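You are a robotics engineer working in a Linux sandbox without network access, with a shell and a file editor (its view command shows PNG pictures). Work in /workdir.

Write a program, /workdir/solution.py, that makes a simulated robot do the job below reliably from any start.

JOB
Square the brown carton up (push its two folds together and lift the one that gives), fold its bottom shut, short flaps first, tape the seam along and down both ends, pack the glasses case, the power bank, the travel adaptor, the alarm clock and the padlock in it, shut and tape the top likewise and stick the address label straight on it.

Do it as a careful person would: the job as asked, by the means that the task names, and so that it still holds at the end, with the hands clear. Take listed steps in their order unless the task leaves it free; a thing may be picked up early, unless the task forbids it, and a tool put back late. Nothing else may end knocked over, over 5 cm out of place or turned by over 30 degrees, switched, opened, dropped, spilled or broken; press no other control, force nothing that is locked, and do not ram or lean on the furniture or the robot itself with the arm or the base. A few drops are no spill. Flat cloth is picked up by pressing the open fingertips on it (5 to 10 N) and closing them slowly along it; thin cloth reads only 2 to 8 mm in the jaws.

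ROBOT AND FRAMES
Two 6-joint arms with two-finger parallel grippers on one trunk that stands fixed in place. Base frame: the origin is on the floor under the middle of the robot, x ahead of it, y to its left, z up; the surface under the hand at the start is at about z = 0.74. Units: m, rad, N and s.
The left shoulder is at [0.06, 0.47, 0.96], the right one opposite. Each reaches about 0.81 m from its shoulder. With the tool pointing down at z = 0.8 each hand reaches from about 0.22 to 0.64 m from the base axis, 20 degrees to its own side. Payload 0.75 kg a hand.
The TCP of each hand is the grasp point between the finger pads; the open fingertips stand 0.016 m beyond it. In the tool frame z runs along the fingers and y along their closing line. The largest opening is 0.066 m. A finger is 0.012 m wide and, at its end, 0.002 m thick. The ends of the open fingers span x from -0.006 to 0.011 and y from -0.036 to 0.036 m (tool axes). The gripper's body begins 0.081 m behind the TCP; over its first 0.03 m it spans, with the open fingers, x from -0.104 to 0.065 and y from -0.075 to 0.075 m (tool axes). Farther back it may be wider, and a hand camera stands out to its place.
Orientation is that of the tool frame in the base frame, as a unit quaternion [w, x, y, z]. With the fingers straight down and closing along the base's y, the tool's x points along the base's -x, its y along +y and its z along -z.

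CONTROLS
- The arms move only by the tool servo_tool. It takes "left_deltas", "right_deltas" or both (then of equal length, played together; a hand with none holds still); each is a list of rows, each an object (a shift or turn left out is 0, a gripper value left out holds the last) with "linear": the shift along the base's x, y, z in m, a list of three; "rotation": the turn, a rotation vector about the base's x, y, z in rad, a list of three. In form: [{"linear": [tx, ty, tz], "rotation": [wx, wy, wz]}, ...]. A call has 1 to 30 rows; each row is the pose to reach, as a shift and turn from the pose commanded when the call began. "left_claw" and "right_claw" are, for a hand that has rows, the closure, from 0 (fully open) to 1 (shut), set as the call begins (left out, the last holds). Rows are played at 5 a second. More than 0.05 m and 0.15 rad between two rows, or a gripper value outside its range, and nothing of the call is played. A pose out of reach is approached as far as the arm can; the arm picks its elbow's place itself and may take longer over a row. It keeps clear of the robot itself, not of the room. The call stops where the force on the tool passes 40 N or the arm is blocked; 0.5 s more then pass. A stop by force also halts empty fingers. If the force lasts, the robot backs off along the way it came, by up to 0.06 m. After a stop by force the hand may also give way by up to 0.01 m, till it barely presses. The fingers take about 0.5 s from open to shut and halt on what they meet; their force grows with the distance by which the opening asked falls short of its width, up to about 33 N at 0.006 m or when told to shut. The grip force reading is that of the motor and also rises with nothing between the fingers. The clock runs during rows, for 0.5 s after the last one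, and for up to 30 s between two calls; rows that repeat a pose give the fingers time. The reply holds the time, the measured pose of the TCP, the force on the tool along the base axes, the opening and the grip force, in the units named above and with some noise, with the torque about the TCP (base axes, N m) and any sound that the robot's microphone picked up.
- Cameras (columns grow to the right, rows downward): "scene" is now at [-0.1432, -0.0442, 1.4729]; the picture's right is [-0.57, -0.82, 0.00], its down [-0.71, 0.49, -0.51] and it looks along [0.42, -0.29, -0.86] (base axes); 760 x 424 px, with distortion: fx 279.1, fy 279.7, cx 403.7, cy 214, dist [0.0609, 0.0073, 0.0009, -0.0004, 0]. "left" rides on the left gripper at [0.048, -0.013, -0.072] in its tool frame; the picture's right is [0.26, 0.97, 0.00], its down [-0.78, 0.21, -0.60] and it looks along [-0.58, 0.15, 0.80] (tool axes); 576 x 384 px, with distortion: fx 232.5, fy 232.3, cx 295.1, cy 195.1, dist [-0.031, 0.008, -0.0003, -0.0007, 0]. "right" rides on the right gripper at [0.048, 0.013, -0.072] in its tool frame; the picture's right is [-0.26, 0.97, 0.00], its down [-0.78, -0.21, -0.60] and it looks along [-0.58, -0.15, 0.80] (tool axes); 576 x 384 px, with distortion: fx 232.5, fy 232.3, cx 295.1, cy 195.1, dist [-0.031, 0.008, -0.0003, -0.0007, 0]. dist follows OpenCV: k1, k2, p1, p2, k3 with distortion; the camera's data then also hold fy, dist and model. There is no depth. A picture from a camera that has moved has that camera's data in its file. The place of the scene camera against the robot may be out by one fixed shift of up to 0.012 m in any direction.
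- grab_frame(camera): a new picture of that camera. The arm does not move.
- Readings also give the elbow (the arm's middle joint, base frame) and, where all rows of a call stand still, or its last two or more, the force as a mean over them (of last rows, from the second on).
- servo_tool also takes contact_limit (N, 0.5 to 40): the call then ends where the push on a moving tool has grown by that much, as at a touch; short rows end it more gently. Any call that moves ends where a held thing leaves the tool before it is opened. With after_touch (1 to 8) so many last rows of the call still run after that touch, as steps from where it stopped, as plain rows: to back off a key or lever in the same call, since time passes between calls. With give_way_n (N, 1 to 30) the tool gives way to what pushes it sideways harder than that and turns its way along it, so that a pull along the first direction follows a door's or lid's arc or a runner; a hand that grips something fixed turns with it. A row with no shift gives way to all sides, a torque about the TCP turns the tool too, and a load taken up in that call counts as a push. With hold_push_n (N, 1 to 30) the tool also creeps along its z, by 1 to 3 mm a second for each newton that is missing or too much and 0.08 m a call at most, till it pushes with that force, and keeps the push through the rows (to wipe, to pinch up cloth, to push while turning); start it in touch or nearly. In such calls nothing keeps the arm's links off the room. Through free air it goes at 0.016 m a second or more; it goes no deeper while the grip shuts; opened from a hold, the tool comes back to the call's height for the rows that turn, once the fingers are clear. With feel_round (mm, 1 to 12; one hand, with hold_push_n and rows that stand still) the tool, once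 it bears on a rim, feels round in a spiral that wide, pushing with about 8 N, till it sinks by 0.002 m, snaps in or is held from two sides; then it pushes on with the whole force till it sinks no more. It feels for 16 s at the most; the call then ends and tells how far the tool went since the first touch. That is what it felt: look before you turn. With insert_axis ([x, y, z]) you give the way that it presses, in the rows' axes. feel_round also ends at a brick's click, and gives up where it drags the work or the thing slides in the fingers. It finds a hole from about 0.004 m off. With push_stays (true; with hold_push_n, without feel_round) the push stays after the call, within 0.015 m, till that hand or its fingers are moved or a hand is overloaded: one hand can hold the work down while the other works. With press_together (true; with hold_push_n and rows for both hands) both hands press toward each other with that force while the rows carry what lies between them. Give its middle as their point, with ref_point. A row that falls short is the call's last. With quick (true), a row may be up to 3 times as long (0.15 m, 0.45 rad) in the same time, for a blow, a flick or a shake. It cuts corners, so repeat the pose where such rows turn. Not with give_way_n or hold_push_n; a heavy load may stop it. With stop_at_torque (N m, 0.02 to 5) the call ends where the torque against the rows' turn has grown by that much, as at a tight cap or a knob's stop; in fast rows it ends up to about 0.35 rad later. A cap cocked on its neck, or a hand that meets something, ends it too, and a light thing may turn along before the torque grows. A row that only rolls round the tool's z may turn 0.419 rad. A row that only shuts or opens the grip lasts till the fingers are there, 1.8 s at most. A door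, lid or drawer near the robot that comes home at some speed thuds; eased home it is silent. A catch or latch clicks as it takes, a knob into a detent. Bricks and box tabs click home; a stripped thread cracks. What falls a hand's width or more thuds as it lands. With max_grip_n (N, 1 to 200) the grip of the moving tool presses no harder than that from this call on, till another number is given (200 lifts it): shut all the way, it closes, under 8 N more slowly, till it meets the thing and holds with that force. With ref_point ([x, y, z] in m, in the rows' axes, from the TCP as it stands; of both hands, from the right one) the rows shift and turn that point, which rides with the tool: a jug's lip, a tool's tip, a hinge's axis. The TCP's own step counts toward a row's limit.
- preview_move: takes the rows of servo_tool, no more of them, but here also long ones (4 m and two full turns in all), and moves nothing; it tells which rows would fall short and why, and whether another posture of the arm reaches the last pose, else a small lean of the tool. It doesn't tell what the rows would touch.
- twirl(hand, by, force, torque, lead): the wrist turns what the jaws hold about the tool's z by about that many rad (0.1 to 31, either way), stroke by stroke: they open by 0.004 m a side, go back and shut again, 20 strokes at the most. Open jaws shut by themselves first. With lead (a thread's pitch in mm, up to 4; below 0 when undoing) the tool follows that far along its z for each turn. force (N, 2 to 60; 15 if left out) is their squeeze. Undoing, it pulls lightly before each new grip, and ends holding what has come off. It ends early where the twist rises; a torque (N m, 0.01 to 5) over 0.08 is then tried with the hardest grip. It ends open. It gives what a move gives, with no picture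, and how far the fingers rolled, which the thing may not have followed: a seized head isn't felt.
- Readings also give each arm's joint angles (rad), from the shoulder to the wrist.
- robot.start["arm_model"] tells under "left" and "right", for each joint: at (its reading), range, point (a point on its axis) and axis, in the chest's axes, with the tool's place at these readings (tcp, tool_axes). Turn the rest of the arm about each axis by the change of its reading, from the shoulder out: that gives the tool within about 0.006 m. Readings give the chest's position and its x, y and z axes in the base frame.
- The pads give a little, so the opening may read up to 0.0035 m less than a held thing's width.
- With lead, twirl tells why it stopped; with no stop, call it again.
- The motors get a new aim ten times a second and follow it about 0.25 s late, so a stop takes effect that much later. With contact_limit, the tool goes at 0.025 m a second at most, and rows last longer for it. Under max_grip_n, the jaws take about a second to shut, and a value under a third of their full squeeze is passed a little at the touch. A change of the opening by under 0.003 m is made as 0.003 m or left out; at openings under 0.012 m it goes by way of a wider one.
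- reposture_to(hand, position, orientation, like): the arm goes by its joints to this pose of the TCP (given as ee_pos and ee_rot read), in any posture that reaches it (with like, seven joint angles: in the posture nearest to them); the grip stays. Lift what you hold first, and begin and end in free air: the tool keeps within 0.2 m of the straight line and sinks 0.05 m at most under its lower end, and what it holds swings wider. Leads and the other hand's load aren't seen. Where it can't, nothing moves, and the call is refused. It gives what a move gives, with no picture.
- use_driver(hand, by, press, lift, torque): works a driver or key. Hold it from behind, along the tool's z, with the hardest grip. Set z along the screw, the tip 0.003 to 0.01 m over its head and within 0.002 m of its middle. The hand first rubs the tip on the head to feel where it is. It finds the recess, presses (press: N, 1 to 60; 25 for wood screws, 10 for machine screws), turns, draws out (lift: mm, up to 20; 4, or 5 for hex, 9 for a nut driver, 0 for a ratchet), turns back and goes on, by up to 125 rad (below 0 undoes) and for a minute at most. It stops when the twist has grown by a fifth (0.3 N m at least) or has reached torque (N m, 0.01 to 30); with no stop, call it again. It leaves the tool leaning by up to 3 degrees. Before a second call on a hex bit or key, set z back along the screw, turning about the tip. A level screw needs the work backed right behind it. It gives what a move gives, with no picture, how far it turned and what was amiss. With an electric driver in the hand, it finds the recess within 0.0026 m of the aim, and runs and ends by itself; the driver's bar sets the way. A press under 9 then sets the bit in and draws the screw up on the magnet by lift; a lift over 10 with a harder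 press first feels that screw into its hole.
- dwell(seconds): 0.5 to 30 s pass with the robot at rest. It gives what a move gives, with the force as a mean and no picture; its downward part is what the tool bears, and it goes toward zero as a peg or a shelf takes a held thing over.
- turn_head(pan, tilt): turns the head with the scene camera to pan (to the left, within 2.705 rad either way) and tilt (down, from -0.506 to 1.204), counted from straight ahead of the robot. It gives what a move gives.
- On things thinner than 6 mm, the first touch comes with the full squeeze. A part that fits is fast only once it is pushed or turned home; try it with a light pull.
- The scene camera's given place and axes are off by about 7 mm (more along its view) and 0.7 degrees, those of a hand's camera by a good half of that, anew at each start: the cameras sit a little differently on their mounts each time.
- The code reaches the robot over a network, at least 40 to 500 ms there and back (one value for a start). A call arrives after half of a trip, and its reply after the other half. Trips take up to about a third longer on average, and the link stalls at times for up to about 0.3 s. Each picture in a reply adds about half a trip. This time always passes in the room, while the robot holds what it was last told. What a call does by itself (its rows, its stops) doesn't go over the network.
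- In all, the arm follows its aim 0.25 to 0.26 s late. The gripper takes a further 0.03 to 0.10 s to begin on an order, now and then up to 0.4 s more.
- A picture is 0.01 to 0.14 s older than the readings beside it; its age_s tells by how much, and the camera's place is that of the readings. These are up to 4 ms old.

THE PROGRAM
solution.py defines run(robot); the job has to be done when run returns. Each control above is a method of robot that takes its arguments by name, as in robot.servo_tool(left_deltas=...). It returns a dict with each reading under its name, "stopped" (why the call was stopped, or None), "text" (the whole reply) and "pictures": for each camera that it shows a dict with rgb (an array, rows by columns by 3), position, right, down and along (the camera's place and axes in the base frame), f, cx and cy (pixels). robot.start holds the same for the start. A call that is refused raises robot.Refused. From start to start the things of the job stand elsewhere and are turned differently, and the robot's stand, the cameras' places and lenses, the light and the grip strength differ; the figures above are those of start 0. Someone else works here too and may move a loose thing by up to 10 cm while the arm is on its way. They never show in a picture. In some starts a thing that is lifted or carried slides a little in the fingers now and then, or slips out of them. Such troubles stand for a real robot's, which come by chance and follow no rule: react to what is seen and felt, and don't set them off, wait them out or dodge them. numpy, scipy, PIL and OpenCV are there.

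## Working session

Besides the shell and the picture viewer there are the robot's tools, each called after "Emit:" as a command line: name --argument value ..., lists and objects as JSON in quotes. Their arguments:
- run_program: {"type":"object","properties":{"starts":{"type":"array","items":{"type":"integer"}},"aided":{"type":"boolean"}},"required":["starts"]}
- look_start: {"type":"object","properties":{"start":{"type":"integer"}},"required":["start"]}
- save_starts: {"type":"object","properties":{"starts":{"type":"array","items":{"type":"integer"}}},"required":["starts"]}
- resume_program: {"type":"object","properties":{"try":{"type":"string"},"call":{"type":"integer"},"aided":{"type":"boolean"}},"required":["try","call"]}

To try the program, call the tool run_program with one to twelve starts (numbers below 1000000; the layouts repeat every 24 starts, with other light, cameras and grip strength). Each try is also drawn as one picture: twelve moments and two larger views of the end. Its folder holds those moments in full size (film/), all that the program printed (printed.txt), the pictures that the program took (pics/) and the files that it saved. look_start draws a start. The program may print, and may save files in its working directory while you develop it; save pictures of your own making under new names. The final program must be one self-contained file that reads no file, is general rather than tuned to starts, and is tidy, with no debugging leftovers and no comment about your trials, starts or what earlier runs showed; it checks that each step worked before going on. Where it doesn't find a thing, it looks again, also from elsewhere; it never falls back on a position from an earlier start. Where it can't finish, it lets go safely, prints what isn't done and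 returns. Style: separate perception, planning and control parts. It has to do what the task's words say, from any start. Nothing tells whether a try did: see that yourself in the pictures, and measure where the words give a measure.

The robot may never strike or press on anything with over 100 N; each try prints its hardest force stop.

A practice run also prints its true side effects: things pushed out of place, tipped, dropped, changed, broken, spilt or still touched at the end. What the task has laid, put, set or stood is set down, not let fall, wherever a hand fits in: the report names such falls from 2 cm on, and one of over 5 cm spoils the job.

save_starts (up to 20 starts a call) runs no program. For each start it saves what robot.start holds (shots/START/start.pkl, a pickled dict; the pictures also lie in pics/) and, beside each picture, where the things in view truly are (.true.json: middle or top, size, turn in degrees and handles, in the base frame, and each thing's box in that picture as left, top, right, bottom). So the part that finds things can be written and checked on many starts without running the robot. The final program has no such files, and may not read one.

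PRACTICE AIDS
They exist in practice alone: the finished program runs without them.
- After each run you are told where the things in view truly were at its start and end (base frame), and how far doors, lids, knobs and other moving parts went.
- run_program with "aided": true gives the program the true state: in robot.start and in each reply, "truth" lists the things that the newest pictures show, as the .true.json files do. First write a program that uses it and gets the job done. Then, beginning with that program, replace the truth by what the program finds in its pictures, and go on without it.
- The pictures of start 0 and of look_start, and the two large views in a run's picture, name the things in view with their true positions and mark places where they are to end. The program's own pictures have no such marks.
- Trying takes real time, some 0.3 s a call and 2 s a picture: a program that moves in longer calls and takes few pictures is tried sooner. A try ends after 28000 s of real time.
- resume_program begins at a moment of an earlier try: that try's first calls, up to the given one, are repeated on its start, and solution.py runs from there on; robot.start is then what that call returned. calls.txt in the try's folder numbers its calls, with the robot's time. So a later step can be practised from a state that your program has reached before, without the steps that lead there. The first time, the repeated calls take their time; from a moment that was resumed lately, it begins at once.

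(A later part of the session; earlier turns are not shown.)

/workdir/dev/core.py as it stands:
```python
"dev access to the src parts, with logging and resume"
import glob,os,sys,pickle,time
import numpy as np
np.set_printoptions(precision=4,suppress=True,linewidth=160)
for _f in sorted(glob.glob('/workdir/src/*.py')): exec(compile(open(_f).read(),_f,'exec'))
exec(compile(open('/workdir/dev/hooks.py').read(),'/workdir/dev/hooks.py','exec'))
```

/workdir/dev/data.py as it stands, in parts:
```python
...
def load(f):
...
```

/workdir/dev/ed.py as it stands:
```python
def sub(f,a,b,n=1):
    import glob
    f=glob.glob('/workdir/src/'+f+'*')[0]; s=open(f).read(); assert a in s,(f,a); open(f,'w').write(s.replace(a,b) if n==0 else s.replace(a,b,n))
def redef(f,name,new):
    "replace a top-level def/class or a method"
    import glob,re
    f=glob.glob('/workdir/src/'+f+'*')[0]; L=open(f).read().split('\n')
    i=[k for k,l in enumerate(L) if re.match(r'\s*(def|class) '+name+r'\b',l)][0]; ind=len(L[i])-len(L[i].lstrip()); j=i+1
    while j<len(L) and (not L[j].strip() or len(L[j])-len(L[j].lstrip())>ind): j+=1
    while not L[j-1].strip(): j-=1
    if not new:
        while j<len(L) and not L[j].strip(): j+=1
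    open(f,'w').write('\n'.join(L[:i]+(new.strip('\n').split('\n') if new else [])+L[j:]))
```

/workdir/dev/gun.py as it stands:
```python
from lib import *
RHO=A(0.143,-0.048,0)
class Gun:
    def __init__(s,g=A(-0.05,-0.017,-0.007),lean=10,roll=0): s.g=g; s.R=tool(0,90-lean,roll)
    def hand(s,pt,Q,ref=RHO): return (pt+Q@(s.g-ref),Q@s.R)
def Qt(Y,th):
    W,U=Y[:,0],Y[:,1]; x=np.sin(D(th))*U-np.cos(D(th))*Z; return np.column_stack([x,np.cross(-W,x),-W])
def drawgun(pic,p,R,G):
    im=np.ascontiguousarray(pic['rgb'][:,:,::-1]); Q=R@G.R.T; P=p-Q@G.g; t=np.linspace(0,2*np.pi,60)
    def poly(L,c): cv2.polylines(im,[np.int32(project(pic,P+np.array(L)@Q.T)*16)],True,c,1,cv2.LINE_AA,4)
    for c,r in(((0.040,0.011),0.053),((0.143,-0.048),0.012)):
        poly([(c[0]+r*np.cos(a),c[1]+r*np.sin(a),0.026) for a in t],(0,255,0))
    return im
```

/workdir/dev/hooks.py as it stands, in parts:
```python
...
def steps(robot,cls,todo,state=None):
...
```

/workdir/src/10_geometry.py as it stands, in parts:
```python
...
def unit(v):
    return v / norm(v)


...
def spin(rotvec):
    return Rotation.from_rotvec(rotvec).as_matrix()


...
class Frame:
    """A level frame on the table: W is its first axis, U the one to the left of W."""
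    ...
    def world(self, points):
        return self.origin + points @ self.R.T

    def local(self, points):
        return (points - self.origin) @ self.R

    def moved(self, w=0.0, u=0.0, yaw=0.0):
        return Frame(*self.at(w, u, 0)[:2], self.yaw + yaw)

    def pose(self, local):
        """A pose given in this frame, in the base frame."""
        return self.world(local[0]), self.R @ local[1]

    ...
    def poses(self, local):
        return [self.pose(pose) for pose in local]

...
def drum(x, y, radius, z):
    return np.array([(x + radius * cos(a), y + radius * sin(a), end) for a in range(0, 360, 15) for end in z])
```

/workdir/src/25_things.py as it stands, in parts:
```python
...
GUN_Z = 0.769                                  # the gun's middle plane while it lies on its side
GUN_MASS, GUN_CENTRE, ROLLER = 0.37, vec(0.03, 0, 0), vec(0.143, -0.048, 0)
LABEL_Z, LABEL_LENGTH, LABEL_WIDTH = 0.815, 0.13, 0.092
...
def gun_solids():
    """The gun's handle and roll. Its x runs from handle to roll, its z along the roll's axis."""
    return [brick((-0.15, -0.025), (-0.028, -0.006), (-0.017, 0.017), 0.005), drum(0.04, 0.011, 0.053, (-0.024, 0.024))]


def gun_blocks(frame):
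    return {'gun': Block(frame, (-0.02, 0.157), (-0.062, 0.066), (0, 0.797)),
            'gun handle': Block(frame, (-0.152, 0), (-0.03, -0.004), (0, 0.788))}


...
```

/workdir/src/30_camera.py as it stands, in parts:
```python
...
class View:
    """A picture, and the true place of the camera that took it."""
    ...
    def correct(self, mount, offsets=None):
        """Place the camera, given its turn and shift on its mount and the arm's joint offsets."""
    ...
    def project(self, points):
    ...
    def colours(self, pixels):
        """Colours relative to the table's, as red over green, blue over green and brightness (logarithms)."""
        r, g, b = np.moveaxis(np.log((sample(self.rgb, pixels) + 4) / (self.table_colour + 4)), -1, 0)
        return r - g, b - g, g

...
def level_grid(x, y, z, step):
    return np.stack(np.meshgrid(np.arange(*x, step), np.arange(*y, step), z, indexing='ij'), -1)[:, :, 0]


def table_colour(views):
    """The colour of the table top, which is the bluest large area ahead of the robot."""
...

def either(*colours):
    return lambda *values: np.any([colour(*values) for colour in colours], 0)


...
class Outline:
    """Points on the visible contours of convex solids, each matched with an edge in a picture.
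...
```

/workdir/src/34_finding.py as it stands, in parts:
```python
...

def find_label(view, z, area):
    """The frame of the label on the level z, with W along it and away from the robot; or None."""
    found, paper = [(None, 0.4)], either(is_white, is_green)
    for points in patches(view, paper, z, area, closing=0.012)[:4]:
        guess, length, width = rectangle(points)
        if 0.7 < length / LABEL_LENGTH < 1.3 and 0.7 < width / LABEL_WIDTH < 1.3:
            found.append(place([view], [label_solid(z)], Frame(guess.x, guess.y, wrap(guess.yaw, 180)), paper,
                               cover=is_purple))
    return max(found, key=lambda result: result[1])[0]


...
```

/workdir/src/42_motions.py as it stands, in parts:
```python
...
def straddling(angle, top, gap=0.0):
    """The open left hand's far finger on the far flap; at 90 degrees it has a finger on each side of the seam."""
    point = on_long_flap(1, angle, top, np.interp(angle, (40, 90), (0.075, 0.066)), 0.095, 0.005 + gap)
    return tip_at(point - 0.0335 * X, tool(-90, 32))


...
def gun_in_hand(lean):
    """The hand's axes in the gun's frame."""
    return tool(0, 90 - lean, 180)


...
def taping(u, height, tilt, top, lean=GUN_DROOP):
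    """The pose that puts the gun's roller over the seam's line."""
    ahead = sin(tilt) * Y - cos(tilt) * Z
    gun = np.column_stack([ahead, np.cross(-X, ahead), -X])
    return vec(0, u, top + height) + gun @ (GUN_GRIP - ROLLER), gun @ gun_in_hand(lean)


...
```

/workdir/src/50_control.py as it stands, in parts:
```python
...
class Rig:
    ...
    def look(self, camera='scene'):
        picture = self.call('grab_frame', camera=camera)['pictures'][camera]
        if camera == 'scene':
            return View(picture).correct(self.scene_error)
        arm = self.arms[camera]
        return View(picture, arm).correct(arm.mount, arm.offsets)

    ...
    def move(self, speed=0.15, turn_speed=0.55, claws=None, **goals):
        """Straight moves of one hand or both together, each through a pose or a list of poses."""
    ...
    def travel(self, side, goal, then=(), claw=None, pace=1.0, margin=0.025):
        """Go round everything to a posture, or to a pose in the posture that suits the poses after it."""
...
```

View /workdir/tmp/v.png

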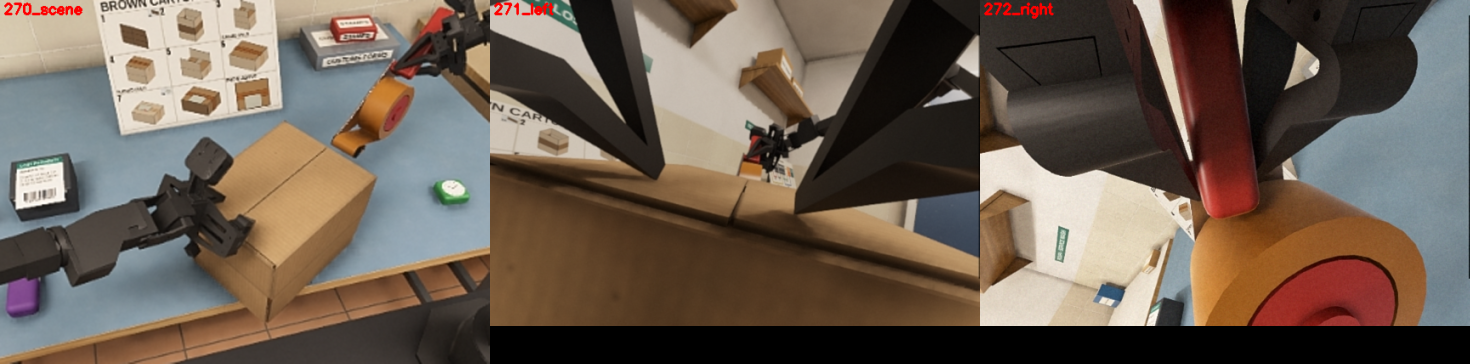

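```bash
cd /workdir; ls runs/100*/film runs/100*/pics | head -40 | tr '\n' ' '; python3 - <<'EOF'
import sys; sys.path.insert(0,'/workdir/dev')
from core import *
for n in ('261_scene','263_right','270_scene','271_left','272_right'):
    d=pickle.load(open(f'/workdir/runs/100_start14/my/{n}.pkl','rb'))
    print(n,[t for t in d['truth'] if 'gun' in t['name'] or t['name']=='brown carton inside'])
EOF
```

```text
runs/100_start14/film: 00_616s.png 01_616s.png 02_616s.png 03_651s.png 04_651s.png 05_664s.png 06_664s.png 07_685s.png 08_687s.png 09_708s.png 10_708s.png 11_734s.png  runs/100_start14/pics: 275_scene.json 275_scene.png 292_scene.json 292_scene.png 299_scene.json 299_scene.png 308_scene.json 308_scene.png 310_scene.json 310_scene.png 312_right.json 312_right.png 314_right.json 314_right.png 319_scene.json 319_scene.png 320_left.json 320_left.png 321_right.json 321_right.png 261_scene [{'name': 'brown carton inside', 'top': [0.387, -0.254, 0.932], 'size': [0.238, 0.183], 'yaw': -60.0}]
263_right [{'name': 'brown carton inside', 'top': [0.387, -0.253, 0.932], 'size': [0.238, 0.183], 'yaw': -60.0}, {'name': 'red tape gun', 'centre': [0.511, -0.57, 0.769], 'size': [0.307, 0.125, 0.058], 'yaw': 5.0, 'tilt': 0, 'foot_top_z': [0.74, 0.798], 'handles': [[0.419, -0.596, 0.769]]}]
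270_scene [{'name': 'brown carton inside', 'top': [0.387, -0.253, 0.932], 'size': [0.238, 0.183], 'yaw': -60.0}, {'name': 'red tape gun', 'centre': [0.552, -0.539, 0.959], 'size': [0.307, 0.125, 0.058], 'yaw': 120.0, 'tilt': 90, 'foot_top_z': [0.813, 1.106], 'handles': [[0.582, -0.591, 1.033]]}]
271_left [{'name': 'brown carton inside', 'top': [0.387, -0.253, 0.932], 'size': [0.238, 0.183], 'yaw': -60.0}, {'name': 'red tape gun', 'centre': [0.552, -0.539, 0.959], 'size': [0.307, 0.125, 0.058], 'yaw': 120.0, 'tilt': 90, 'foot_top_z': [0.813, 1.106], 'handles': [[0.582, -0.591, 1.033]]}]
272_right [{'name': 'brown carton inside', 'top': [0.387, -0.253, 0.932], 'size': [0.238, 0.183], 'yaw': -60.0}, {'name': 'red tape gun', 'centre': [0.552, -0.539, 0.959], 'size': [0.307, 0.125, 0.058], 'yaw': 120.0, 'tilt': 90, 'foot_top_z': [0.813, 1.106], 'handles': [[0.582, -0.591, 1.033]]}]
```

View /workdir/runs/100_start14/film.png

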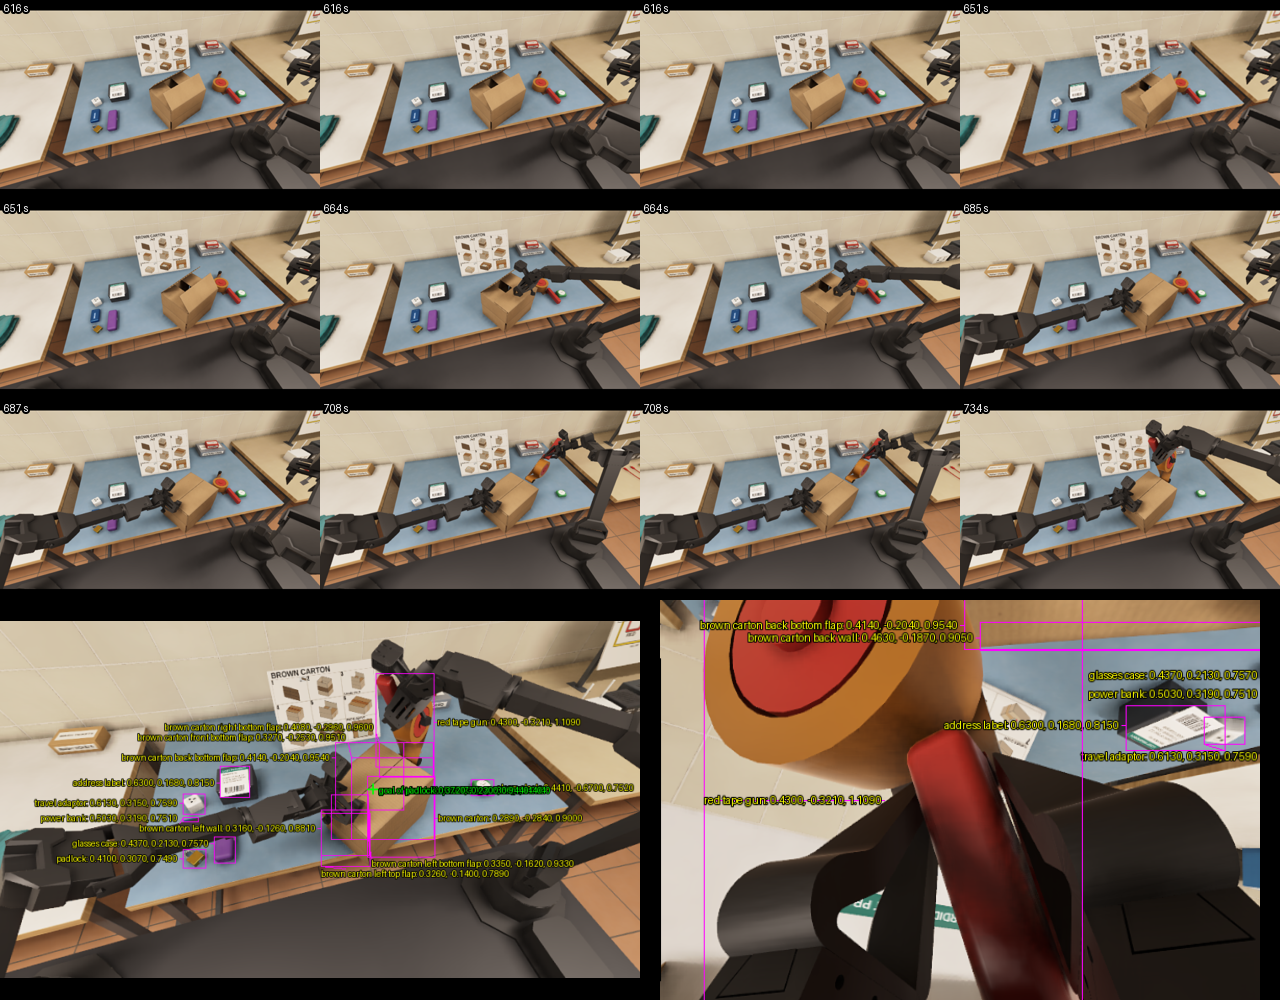

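```bash
cd /workdir; cat > tmp/g1.py <<'EOF'
import sys; sys.path.insert(0,'/workdir/dev')
from core import *
def load(run,n):
    f=glob.glob(f'/workdir/runs/{run}*/my/{n}*.pkl')[0]; d=pickle.load(open(f,'rb')); arms={}
    for k,e in d['arms'].items(): a=Arm(k); a.__dict__.update(e); arms[k]=a
    pic=dict(d['pic'],rgb=cv2.imread(f[:-3]+'png')[:,:,::-1]); c=f[:-4].split('_')[-1]
    v=View(pic).correct(d['scene_error']) if c=='scene' else View(pic,arms[c]).correct(arms[c].mount,arms[c].offsets)
    return v,arms,{t['name']:t for t in d['truth'] or []}
def gun_frame(pose,lean=GUN_DROOP):
    G=pose[1]@gun_in_hand(lean).T; return pose[0]-G@GUN_GRIP,G
if __name__=='__main__':
    v,arms,T=load(sys.argv[1],sys.argv[2]); t=T['red tape gun']; o,G=gun_frame(arms['right'].pose)
    print('centre err in gun frame',(vec(*t['centre'])-o)@G,'handle',(vec(*t['handles'][0])-o)@G,'should be',[-0.0939,-0.0179,0],t['foot_top_z'],'roller model',o+G@ROLLER)
EOF
python3 tmp/g1.py 100 270; sed -n '/def tape/,/^def [a-su-z]/p' dev/steps.py | head -70
```

```text
centre err in gun frame [0.0002 0.0058 0.0059] handle [-0.0934 -0.0121  0.0051] should be [-0.0939, -0.0179, 0] [0.813, 1.106] roller model [ 0.4863 -0.4109  0.908 ]
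def tape(b,G,c,w,N=6.5,skip=False):
    HL,HR=b.h['left'],b.h['right']; Y=Rz(D(w)); W,U=Y[:,0],Y[:,1]; RH=G.R.T@(RHO-G.g); HR.Fat=RH; off=np.zeros(3)
    def T(u,z,th): return G.hand(c+off+U*u+Z*z,Qt(Y,th))
    def where(): r=HR.p+HR.R@RH-c; print('      roller u,w,z',(A(r@U,r@W,r[2])*1000).round(0),'tz',round(HR.t@HR.R[:,2],2),HR.open); return r
    def go(u,z,th,F,v=0.04,L=None):
        HR.F=F
        if L is None: b.move(right=T(u,z,th),v=v,w=0.35,quiet=True)
        else: HL.F=L; b.move(right=T(u,z,th),left=(None,None),v=v,w=0.35,quiet=True)
        print(b.n,end=''); return where()
    if skip=='tools': return T,go
    if not skip:
        b.glide('right',*T(-0.2,-0.03,55),like=D([-24,34,85,77,73,-55])); where(); b.see('scene','gun'); b.pic('right')
        go(-0.152,-0.05,55,Z*0); go(-0.1405,-0.05,55,U*N,0.01); r=go(-0.1405,-0.049,55,U*N,0.002); off+=U*np.clip(r@U+0.1405,-0.008,0.008)
        go(-0.1405,-0.028,53,U*N+Z); go(-0.1405,-0.008,45,U*N+Z); b.see('scene','gun')
        go(-0.140,0.006,32,U*3+Z); go(-0.132,0.013,20,U*2.5); go(-0.12,0.012,8,U*1.5-Z*2.5); go(-0.11,0.012,0,U*1.5-Z*N); r=go(-0.09,0.012,-6,U*1.5-Z*N); off+=Z*np.clip(r[2]-0.012,-0.006,0.006); b.see('scene','gun'); b.pic('left')
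        go(-0.04,0.012,-9,U*1.5-Z*N); go(0.02,0.012,-12,U*1.5-Z*N); b.see('scene','gun'); b.pic('left')
        HL.F=Z*0; b.grip('left',0,8)
        p,R=at(c+U*0.108+W*0.078+Z*0.002,Y@tool(-112,28,0))
        b.move(left=[(HL.dp+Z*0.025+U*0.01,None),(p+Z*0.02,R),(p,R)],claw={'left':0.65},v=0.06); HL.F=-Z*24; b.grip('left',0.65,10); b.see('scene','gun'); b.pic('left')
    go(0.06,0.012,-18,U*1.5-Z*N,0.025); go(0.09,0.012,-26,U*1.5-Z*N,0.025); go(0.117,0.012,-33,U-Z*N,0.02)
    go(0.12,0.012,-45,-Z*2); go(0.136,0.012,-60,Z*0); go(0.143,-0.002,-63,Z*0,0.02,-Z*24+U*2); go(0.141,-0.012,-63,-U*2,0.02,-Z*24+U*4)
    for f in (5,7,9,11,13):
        go(0.1405,-0.012-f*0.0001,-63,-U*f-Z*1.5,0.0004)
        if 'heard: rip' in b.last['text']: break
    b.see('scene','gun')
    for z in (-0.024,-0.036,-0.048,-0.058): go(0.1405,z,-63,-U*(f+2)-Z*1.5,0.02)
    b.see('scene','gun')
    for th in range(-45,-15,7):
        go(0.1405,-0.052,th,-U*3.5,0.06,-Z*24+U*2)
        if 'snap' in b.last['text']: break
    go(0.175,-0.045,th,Z*0,L=-Z*20); b.move(right=[T(0.175,0.06,-35),T(-0.1,0.08,0),T(-0.25,0.08,30)],v=0.12); HL.F=Z*0; b.grip('left',0.65,8)
    b.move(left=[(HL.dp+Z*0.04+U*0.03,None),(c+U*0.23+Z*0.06,Y@tool(-90,25,0))]); b.pic('left'); b.see('scene','gun')
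def seam(b,c,w,cam='scene',name='seam'):
```

```bash
cd /workdir
cat > solution.py <<'EOF'
import sys; sys.path.insert(0,'/workdir/dev')
from core import *
def sight(j):
    rig,frame,top=j.rig,j.carton,HIGH_TOP
    rig.travel('right', frame.pose(taping(-0.13, 0.06, 20, top)), frame.poses(taping(*step[:3], top) for step in TAPE_START + TAPE_END), margin=0.015)
    for s in ((-0.13,0.04,45),(-0.12,0.035,20),(-0.11,0.03,0),(-0.04,0.03,-9),(0.02,0.03,-12)):
        rig.move(0.05,right=frame.pose(taping(*s,top)))
        j.bench.look('scene'); j.bench.look('left')
def run(robot): steps(robot,Taping,[sight],(100,268))
EOF
```

```text
(no output)
```

Emit:
resume_program --try "100_start14" --call 268 --aided true

```text
start 14: the program ran to its end; ended at 726 s after 16 calls; force stops 0; side effects: post carton back bottom is still touched; post carton front bottom is still touched; post gun is still touched; picture: runs/101_start14/film.png
truly, at the start (base frame, m): brown carton middle [0.497, -0.145, 0.742], turned -90.0 degrees; glasses case middle [0.437, 0.213, 0.757], turned -2.0 degrees; brown carton inside top [0.455, -0.145, 0.841], turned -90.0 degrees; power bank middle [0.427, 0.128, 0.751], turned 3.0 degrees; travel adaptor middle [0.559, 0.03, 0.759], turned -88.0 degrees; alarm clock middle [0.487, 0.043, 0.752], turned -95.0 degrees; padlock middle [0.41, 0.307, 0.749], turned -45.0 degrees; address label middle [0.63, 0.168, 0.815], turned -90.0 degrees; brown carton left bottom flap middle [0.403, -0.117, 0.749], turned to 0.0 degrees (shut 90.0, open 0.0); brown carton front bottom flap middle [0.399, -0.145, 0.742], turned to 0.0 degrees (shut 90.0, open 0.0); label feeder middle [0.648, 0.168, 0.777], turned -90.0 degrees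; brown carton left wall middle [0.497, -0.117, 0.749], turned to 2.0 degrees (shut 90.0, open 0.0); brown carton back bottom flap middle [0.399, -0.34, 0.752], turned to 0.0 degrees (shut 90.0, open 0.0); brown carton right bottom flap middle [0.403, -0.368, 0.745], turned to -0.0 degrees (shut 90.0, open 0.0)
truly, at the end (base frame, m): brown carton middle [0.302, -0.304, 0.887], turned -60.0 degrees; glasses case middle [0.437, 0.213, 0.757], turned -2.0 degrees; brown carton inside top [0.386, -0.253, 0.932], turned -60.0 degrees; power bank middle [0.503, 0.319, 0.751], turned 0.0 degrees; travel adaptor middle [0.613, 0.315, 0.759], turned -153.0 degrees; alarm clock middle [0.441, -0.67, 0.752], turned -97.0 degrees; padlock middle [0.41, 0.307, 0.749], turned -45.0 degrees; address label middle [0.63, 0.168, 0.815], turned -90.0 degrees; brown carton left bottom flap middle [0.348, -0.185, 0.93], turned to 90.0 degrees (shut 90.0, open 0.0); red tape gun middle [0.394, -0.257, 1.116], turned -61.0 degrees; brown carton left wall middle [0.325, -0.144, 0.883], turned to 90.2 degrees (shut 90.0, open 0.0); brown carton back bottom flap middle [0.429, -0.227, 0.939], turned to 90.2 degrees (shut 90.0, open 0.0); brown carton front bottom flap middle [0.343, -0.278, 0.936], turned to 90.2 degrees (shut 90.0, open 0.0); brown carton back wall middle [0.474, -0.204, 0.892], turned to 89.8 degrees (shut 90.0, open 0.0); brown carton left top flap middle [0.33, -0.147, 0.79], turned to -0.0 degrees (shut 90.0, open 0.0); brown carton right bottom flap middle [0.424, -0.32, 0.938], turned to 90.0 degrees (shut 90.0, open 0.0)
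truly, parts that move: brown carton left bottom flap turns from 90 (shut) to 0 (open) degrees: 0 at the start, 0 to 90 on the way, 90 at the end; brown carton front bottom flap turns from 90 (shut) to 0 (open) degrees: 0 at the start, 0 to 90.3 on the way, 90.2 at the end; brown carton left wall turns from 90 (shut) to 0 (open) degrees: 2 at the start, 2 to 90.2 on the way, 90.2 at the end; brown carton back bottom flap turns from 90 (shut) to 0 (open) degrees: 0 at the start, 0 to 90.2 on the way, 90.2 at the end; brown carton right bottom flap turns from 90 (shut) to 0 (open) degrees: -0 at the start, -0 to 90 on the way, 90 at the end; brown carton left top flap turns from 90 (shut) to 0 (open) degrees: -0 at the start, -0 to -0 on the way, -0 at the end; brown carton back wall turns from 90 (shut) to 0 (open) degrees: 89.9 at the start, 89.8 to 89.9 on the way, 89.8 at the end; brown carton front top flap turns from 90 (shut) to 0 (open) degrees: 1.3 at the start, -1.3 to 2.6 on the way, 2.6 at the end
```

```bash
cd /workdir; dev/sum 101 . 220; python3 - <<'EOF'
import cv2,glob,numpy as np
fs=sorted(glob.glob('/workdir/runs/101*/my/*.png'))
sc=[cv2.resize(cv2.imread(f)[70:230,400:560],None,fx=2.4,fy=2.4,interpolation=cv2.INTER_CUBIC) for f in fs if 'scene' in f][:4]
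lf=[cv2.resize(cv2.rotate(cv2.imread(f),cv2.ROTATE_180)[60:280,210:402],None,fx=2,fy=2,interpolation=cv2.INTER_CUBIC) for f in fs if 'left' in f][:4]
cv2.imwrite('/workdir/tmp/v.png',np.vstack([np.hstack(sc),np.hstack(lf)]))
EOF
```

```text
== 101_start14
STEP sight 268
DONE 284
```

View /workdir/tmp/v.png

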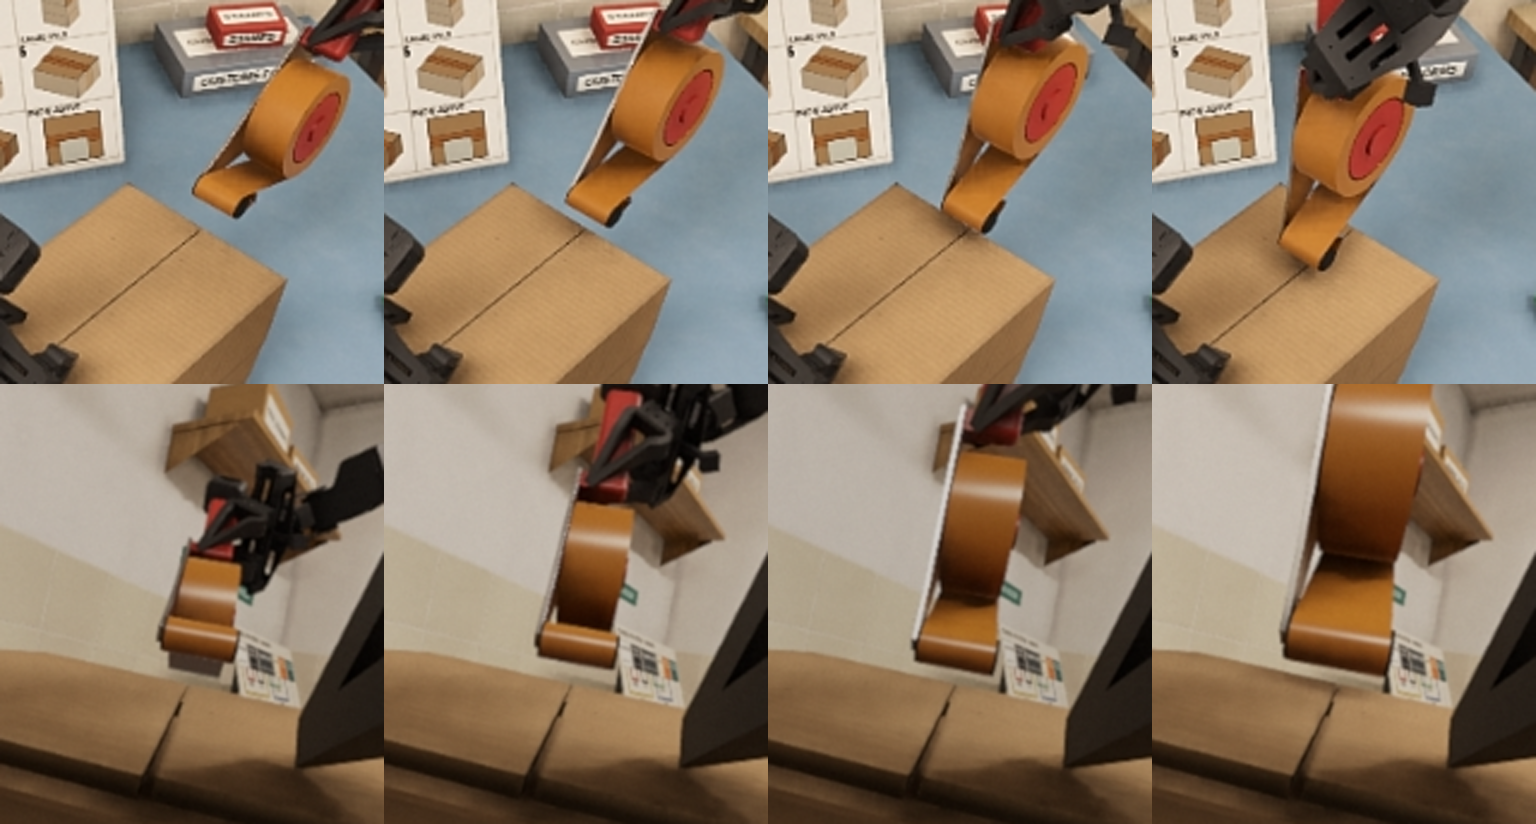

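```bash
cd /workdir; cat > tmp/e1.py <<'EOF'
import sys; sys.path.insert(0,'/workdir/dev')
from ed import *
sub('25','''def gun_blocks(''','''def tape_solids():
    """The tape on the gun: the roll, the free span, and the turn round the roller."""
    span = np.array([(x, y + d, z) for x, y in ((0.0872, 0.035), (0.1323, -0.0534)) for d in (0, 0.001) for z in (-0.024, 0.024)])
    return [gun_solids()[1], span, drum(*ROLLER[:2], ROLLER_RADIUS, (-0.024, 0.024))]


def gun_blocks(''')
sub('25','GUN_MASS, GUN_CENTRE, ROLLER = 0.37, vec(0.03, 0, 0), vec(0.143, -0.048, 0)','GUN_MASS, GUN_CENTRE = 0.37, vec(0.03, 0, 0)\nROLLER, ROLLER_RADIUS = vec(0.143, -0.048, 0), 0.012')
sub('30','''def either(''','''def is_tape(r, b, light):
    return (r > 0.42) & (b < -0.8)


def either(''')
sub('34','''def find_label(''','''def find_roller(view, roller, axes):
    """Where the roller of the held gun is, given about where it should be and the gun's axes; or None."""
    def shape(values):
        return [roller + values[:3] + (solid - ROLLER) @ (axes @ spin(values[3:])).T for solid in tape_solids()]

    values, share = fit([view], shape, np.zeros(6), (0.008,) * 3 + (0.02, 0.05, 0.02), is_tape, reaches=(8, 6, 4, 3, 2))
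    return roller + values[:3] if share > 0.3 else None


def find_seam(view, frame, top):
    """The frame of the shut carton, set onto the dark line between its long flaps; or None."""
    frames = [frame.moved(w, 0, yaw) for w in np.arange(-0.02, 0.02, 0.001) for yaw in np.arange(-4, 4.1, 0.4)]
    strip = level_grid((-0.006, 0.007), (-0.115, 0.04), top, 0.006)
    light = view.colours(view.project(np.array([f.world(strip) for f in frames])))[2]
    darkness = np.clip(np.minimum(light[:, 0], light[:, 2]) - light[:, 1], -0.05, 0.3).mean(1)
    return frames[darkness.argmax()] if darkness.max() > 0.04 else None


def find_label(''')
EOF
python3 tmp/e1.py; cat > tmp/g2.py <<'EOF'
import sys; sys.path.insert(0,'/workdir/tmp')
from g1 import *
import core
ims=[]
F=Frame(0.3978,-0.2543,29.4)
for run,n in [(101,k) for k in (271,274,277,280,283)]+[(100,270)]:
    v,arms,T=load(run,n); v.table_colour=table_colour([v]); t=T['red tape gun']; o,G=gun_frame(arms['right'].pose); r0=o+G@ROLLER
    c=vec(*t['centre']); h=vec(*t['handles'][0]); a=unit(c-h); b=unit(G@vec(0.0939,0.0179,0)); Gt=spin(np.cross(b,a))@G; rt=c+Gt@ROLLER
    TF=Frame(*T['brown carton inside']['top'][:2],T['brown carton inside']['yaw']+90)
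    keep={}
    _f=fit
    def ff(*a,**k): r=_f(*a,**k); keep['r']=r; keep['s']=a[1](r[0]); return r
    core.fit=ff; r=find_roller(v,r0,G); core.fit=_f
    S=find_seam(v,F,HIGH_TOP)
    print(n,'share',round(keep['r'][1],2),'seam',S,TF,'| model',(F.local(r0)*1000).round(),'true',(TF.local(rt)*1000).round(),'seen',None if r is None else (S.local(r)*1000).round(),deg(keep['r'][0][3:]).round(1))
    im=cv2.resize(v.rgb[70:230,400:560,::-1].astype(np.uint8),None,fx=3,fy=3,interpolation=cv2.INTER_CUBIC)
    ol=Outline(v,keep['s'],is_tape,2)
    for p in ol.found: cv2.circle(im,tuple(((p-(400,70)+0.5)*3).astype(int)),1,(0,255,0),-1)
    for p in v.project(np.array([S.at(0,u,HIGH_TOP) for u in (-0.127,-0.06,0)])): cv2.circle(im,tuple(((p-(400,70)+0.5)*3).astype(int)),2,(255,0,0),-1)
    ims.append(im)
    if n==274: print([np.round(v.colours(v.project(p[None])),2).ravel() for p in (r,r+G@vec(-0.03,0.03,0),r+G@vec(-0.1,0.01,0),S.at(0.04,0,HIGH_TOP),S.at(-0.1,0,0.9))])
cv2.imwrite('/workdir/tmp/v.png',np.vstack([np.hstack(ims[:3]),np.hstack(ims[3:])]))
EOF
python3 tmp/g2.py
```

```text
271 share 0.59 seam (0.3934, -0.2568, 31.4) (0.3870, -0.2530, 30.0) | model [  -2. -132.  977.] true [  -2. -141.  975.] seen [  -7. -133.  977.] [ 0.1 -0.4  0.3]
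274 share 0.53 seam (0.3934, -0.2568, 31.4) (0.3870, -0.2530, 30.0) | model [   0. -119.  971.] true [   1. -130.  968.] seen [  -4. -121.  971.] [ 0.  -0.5  0.1]
[array([ 0.55, -0.87, -0.14], dtype=float32), array([ 0.68, -1.09, -0.65], dtype=float32), array([ 0.58, -0.86, -0.23], dtype=float32), array([ 0.37, -0.46, -0.06], dtype=float32), array([ 0.44, -0.51, -0.52], dtype=float32)]
277 share 0.53 seam (0.3934, -0.2568, 31.4) (0.3870, -0.2530, 30.0) | model [   3. -110.  967.] true [   6. -122.  965.] seen [  -1. -111.  967.] [ 0.1 -0.7  0. ]
280 share 0.36 seam (0.3934, -0.2568, 31.4) (0.3870, -0.2530, 30.0) | model [  2. -39. 965.] true [  4. -50. 963.] seen [  1. -40. 964.] [-0.  -1.3  0.1]
283 share 0.34 seam (0.3934, -0.2568, 31.4) (0.3860, -0.2530, 30.0) | model [  1.  20. 967.] true [  4.  11. 966.] seen [  4.  20. 966.] [ 0.  -0.7  0.2]
270 share 0.52 seam (0.3934, -0.2568, 31.4) (0.3870, -0.2530, 30.0) | model [   0. -180.  908.] true [   0. -190.  903.] seen [  -6. -182.  908.] [ 0.1 -0.6  0.1]
```

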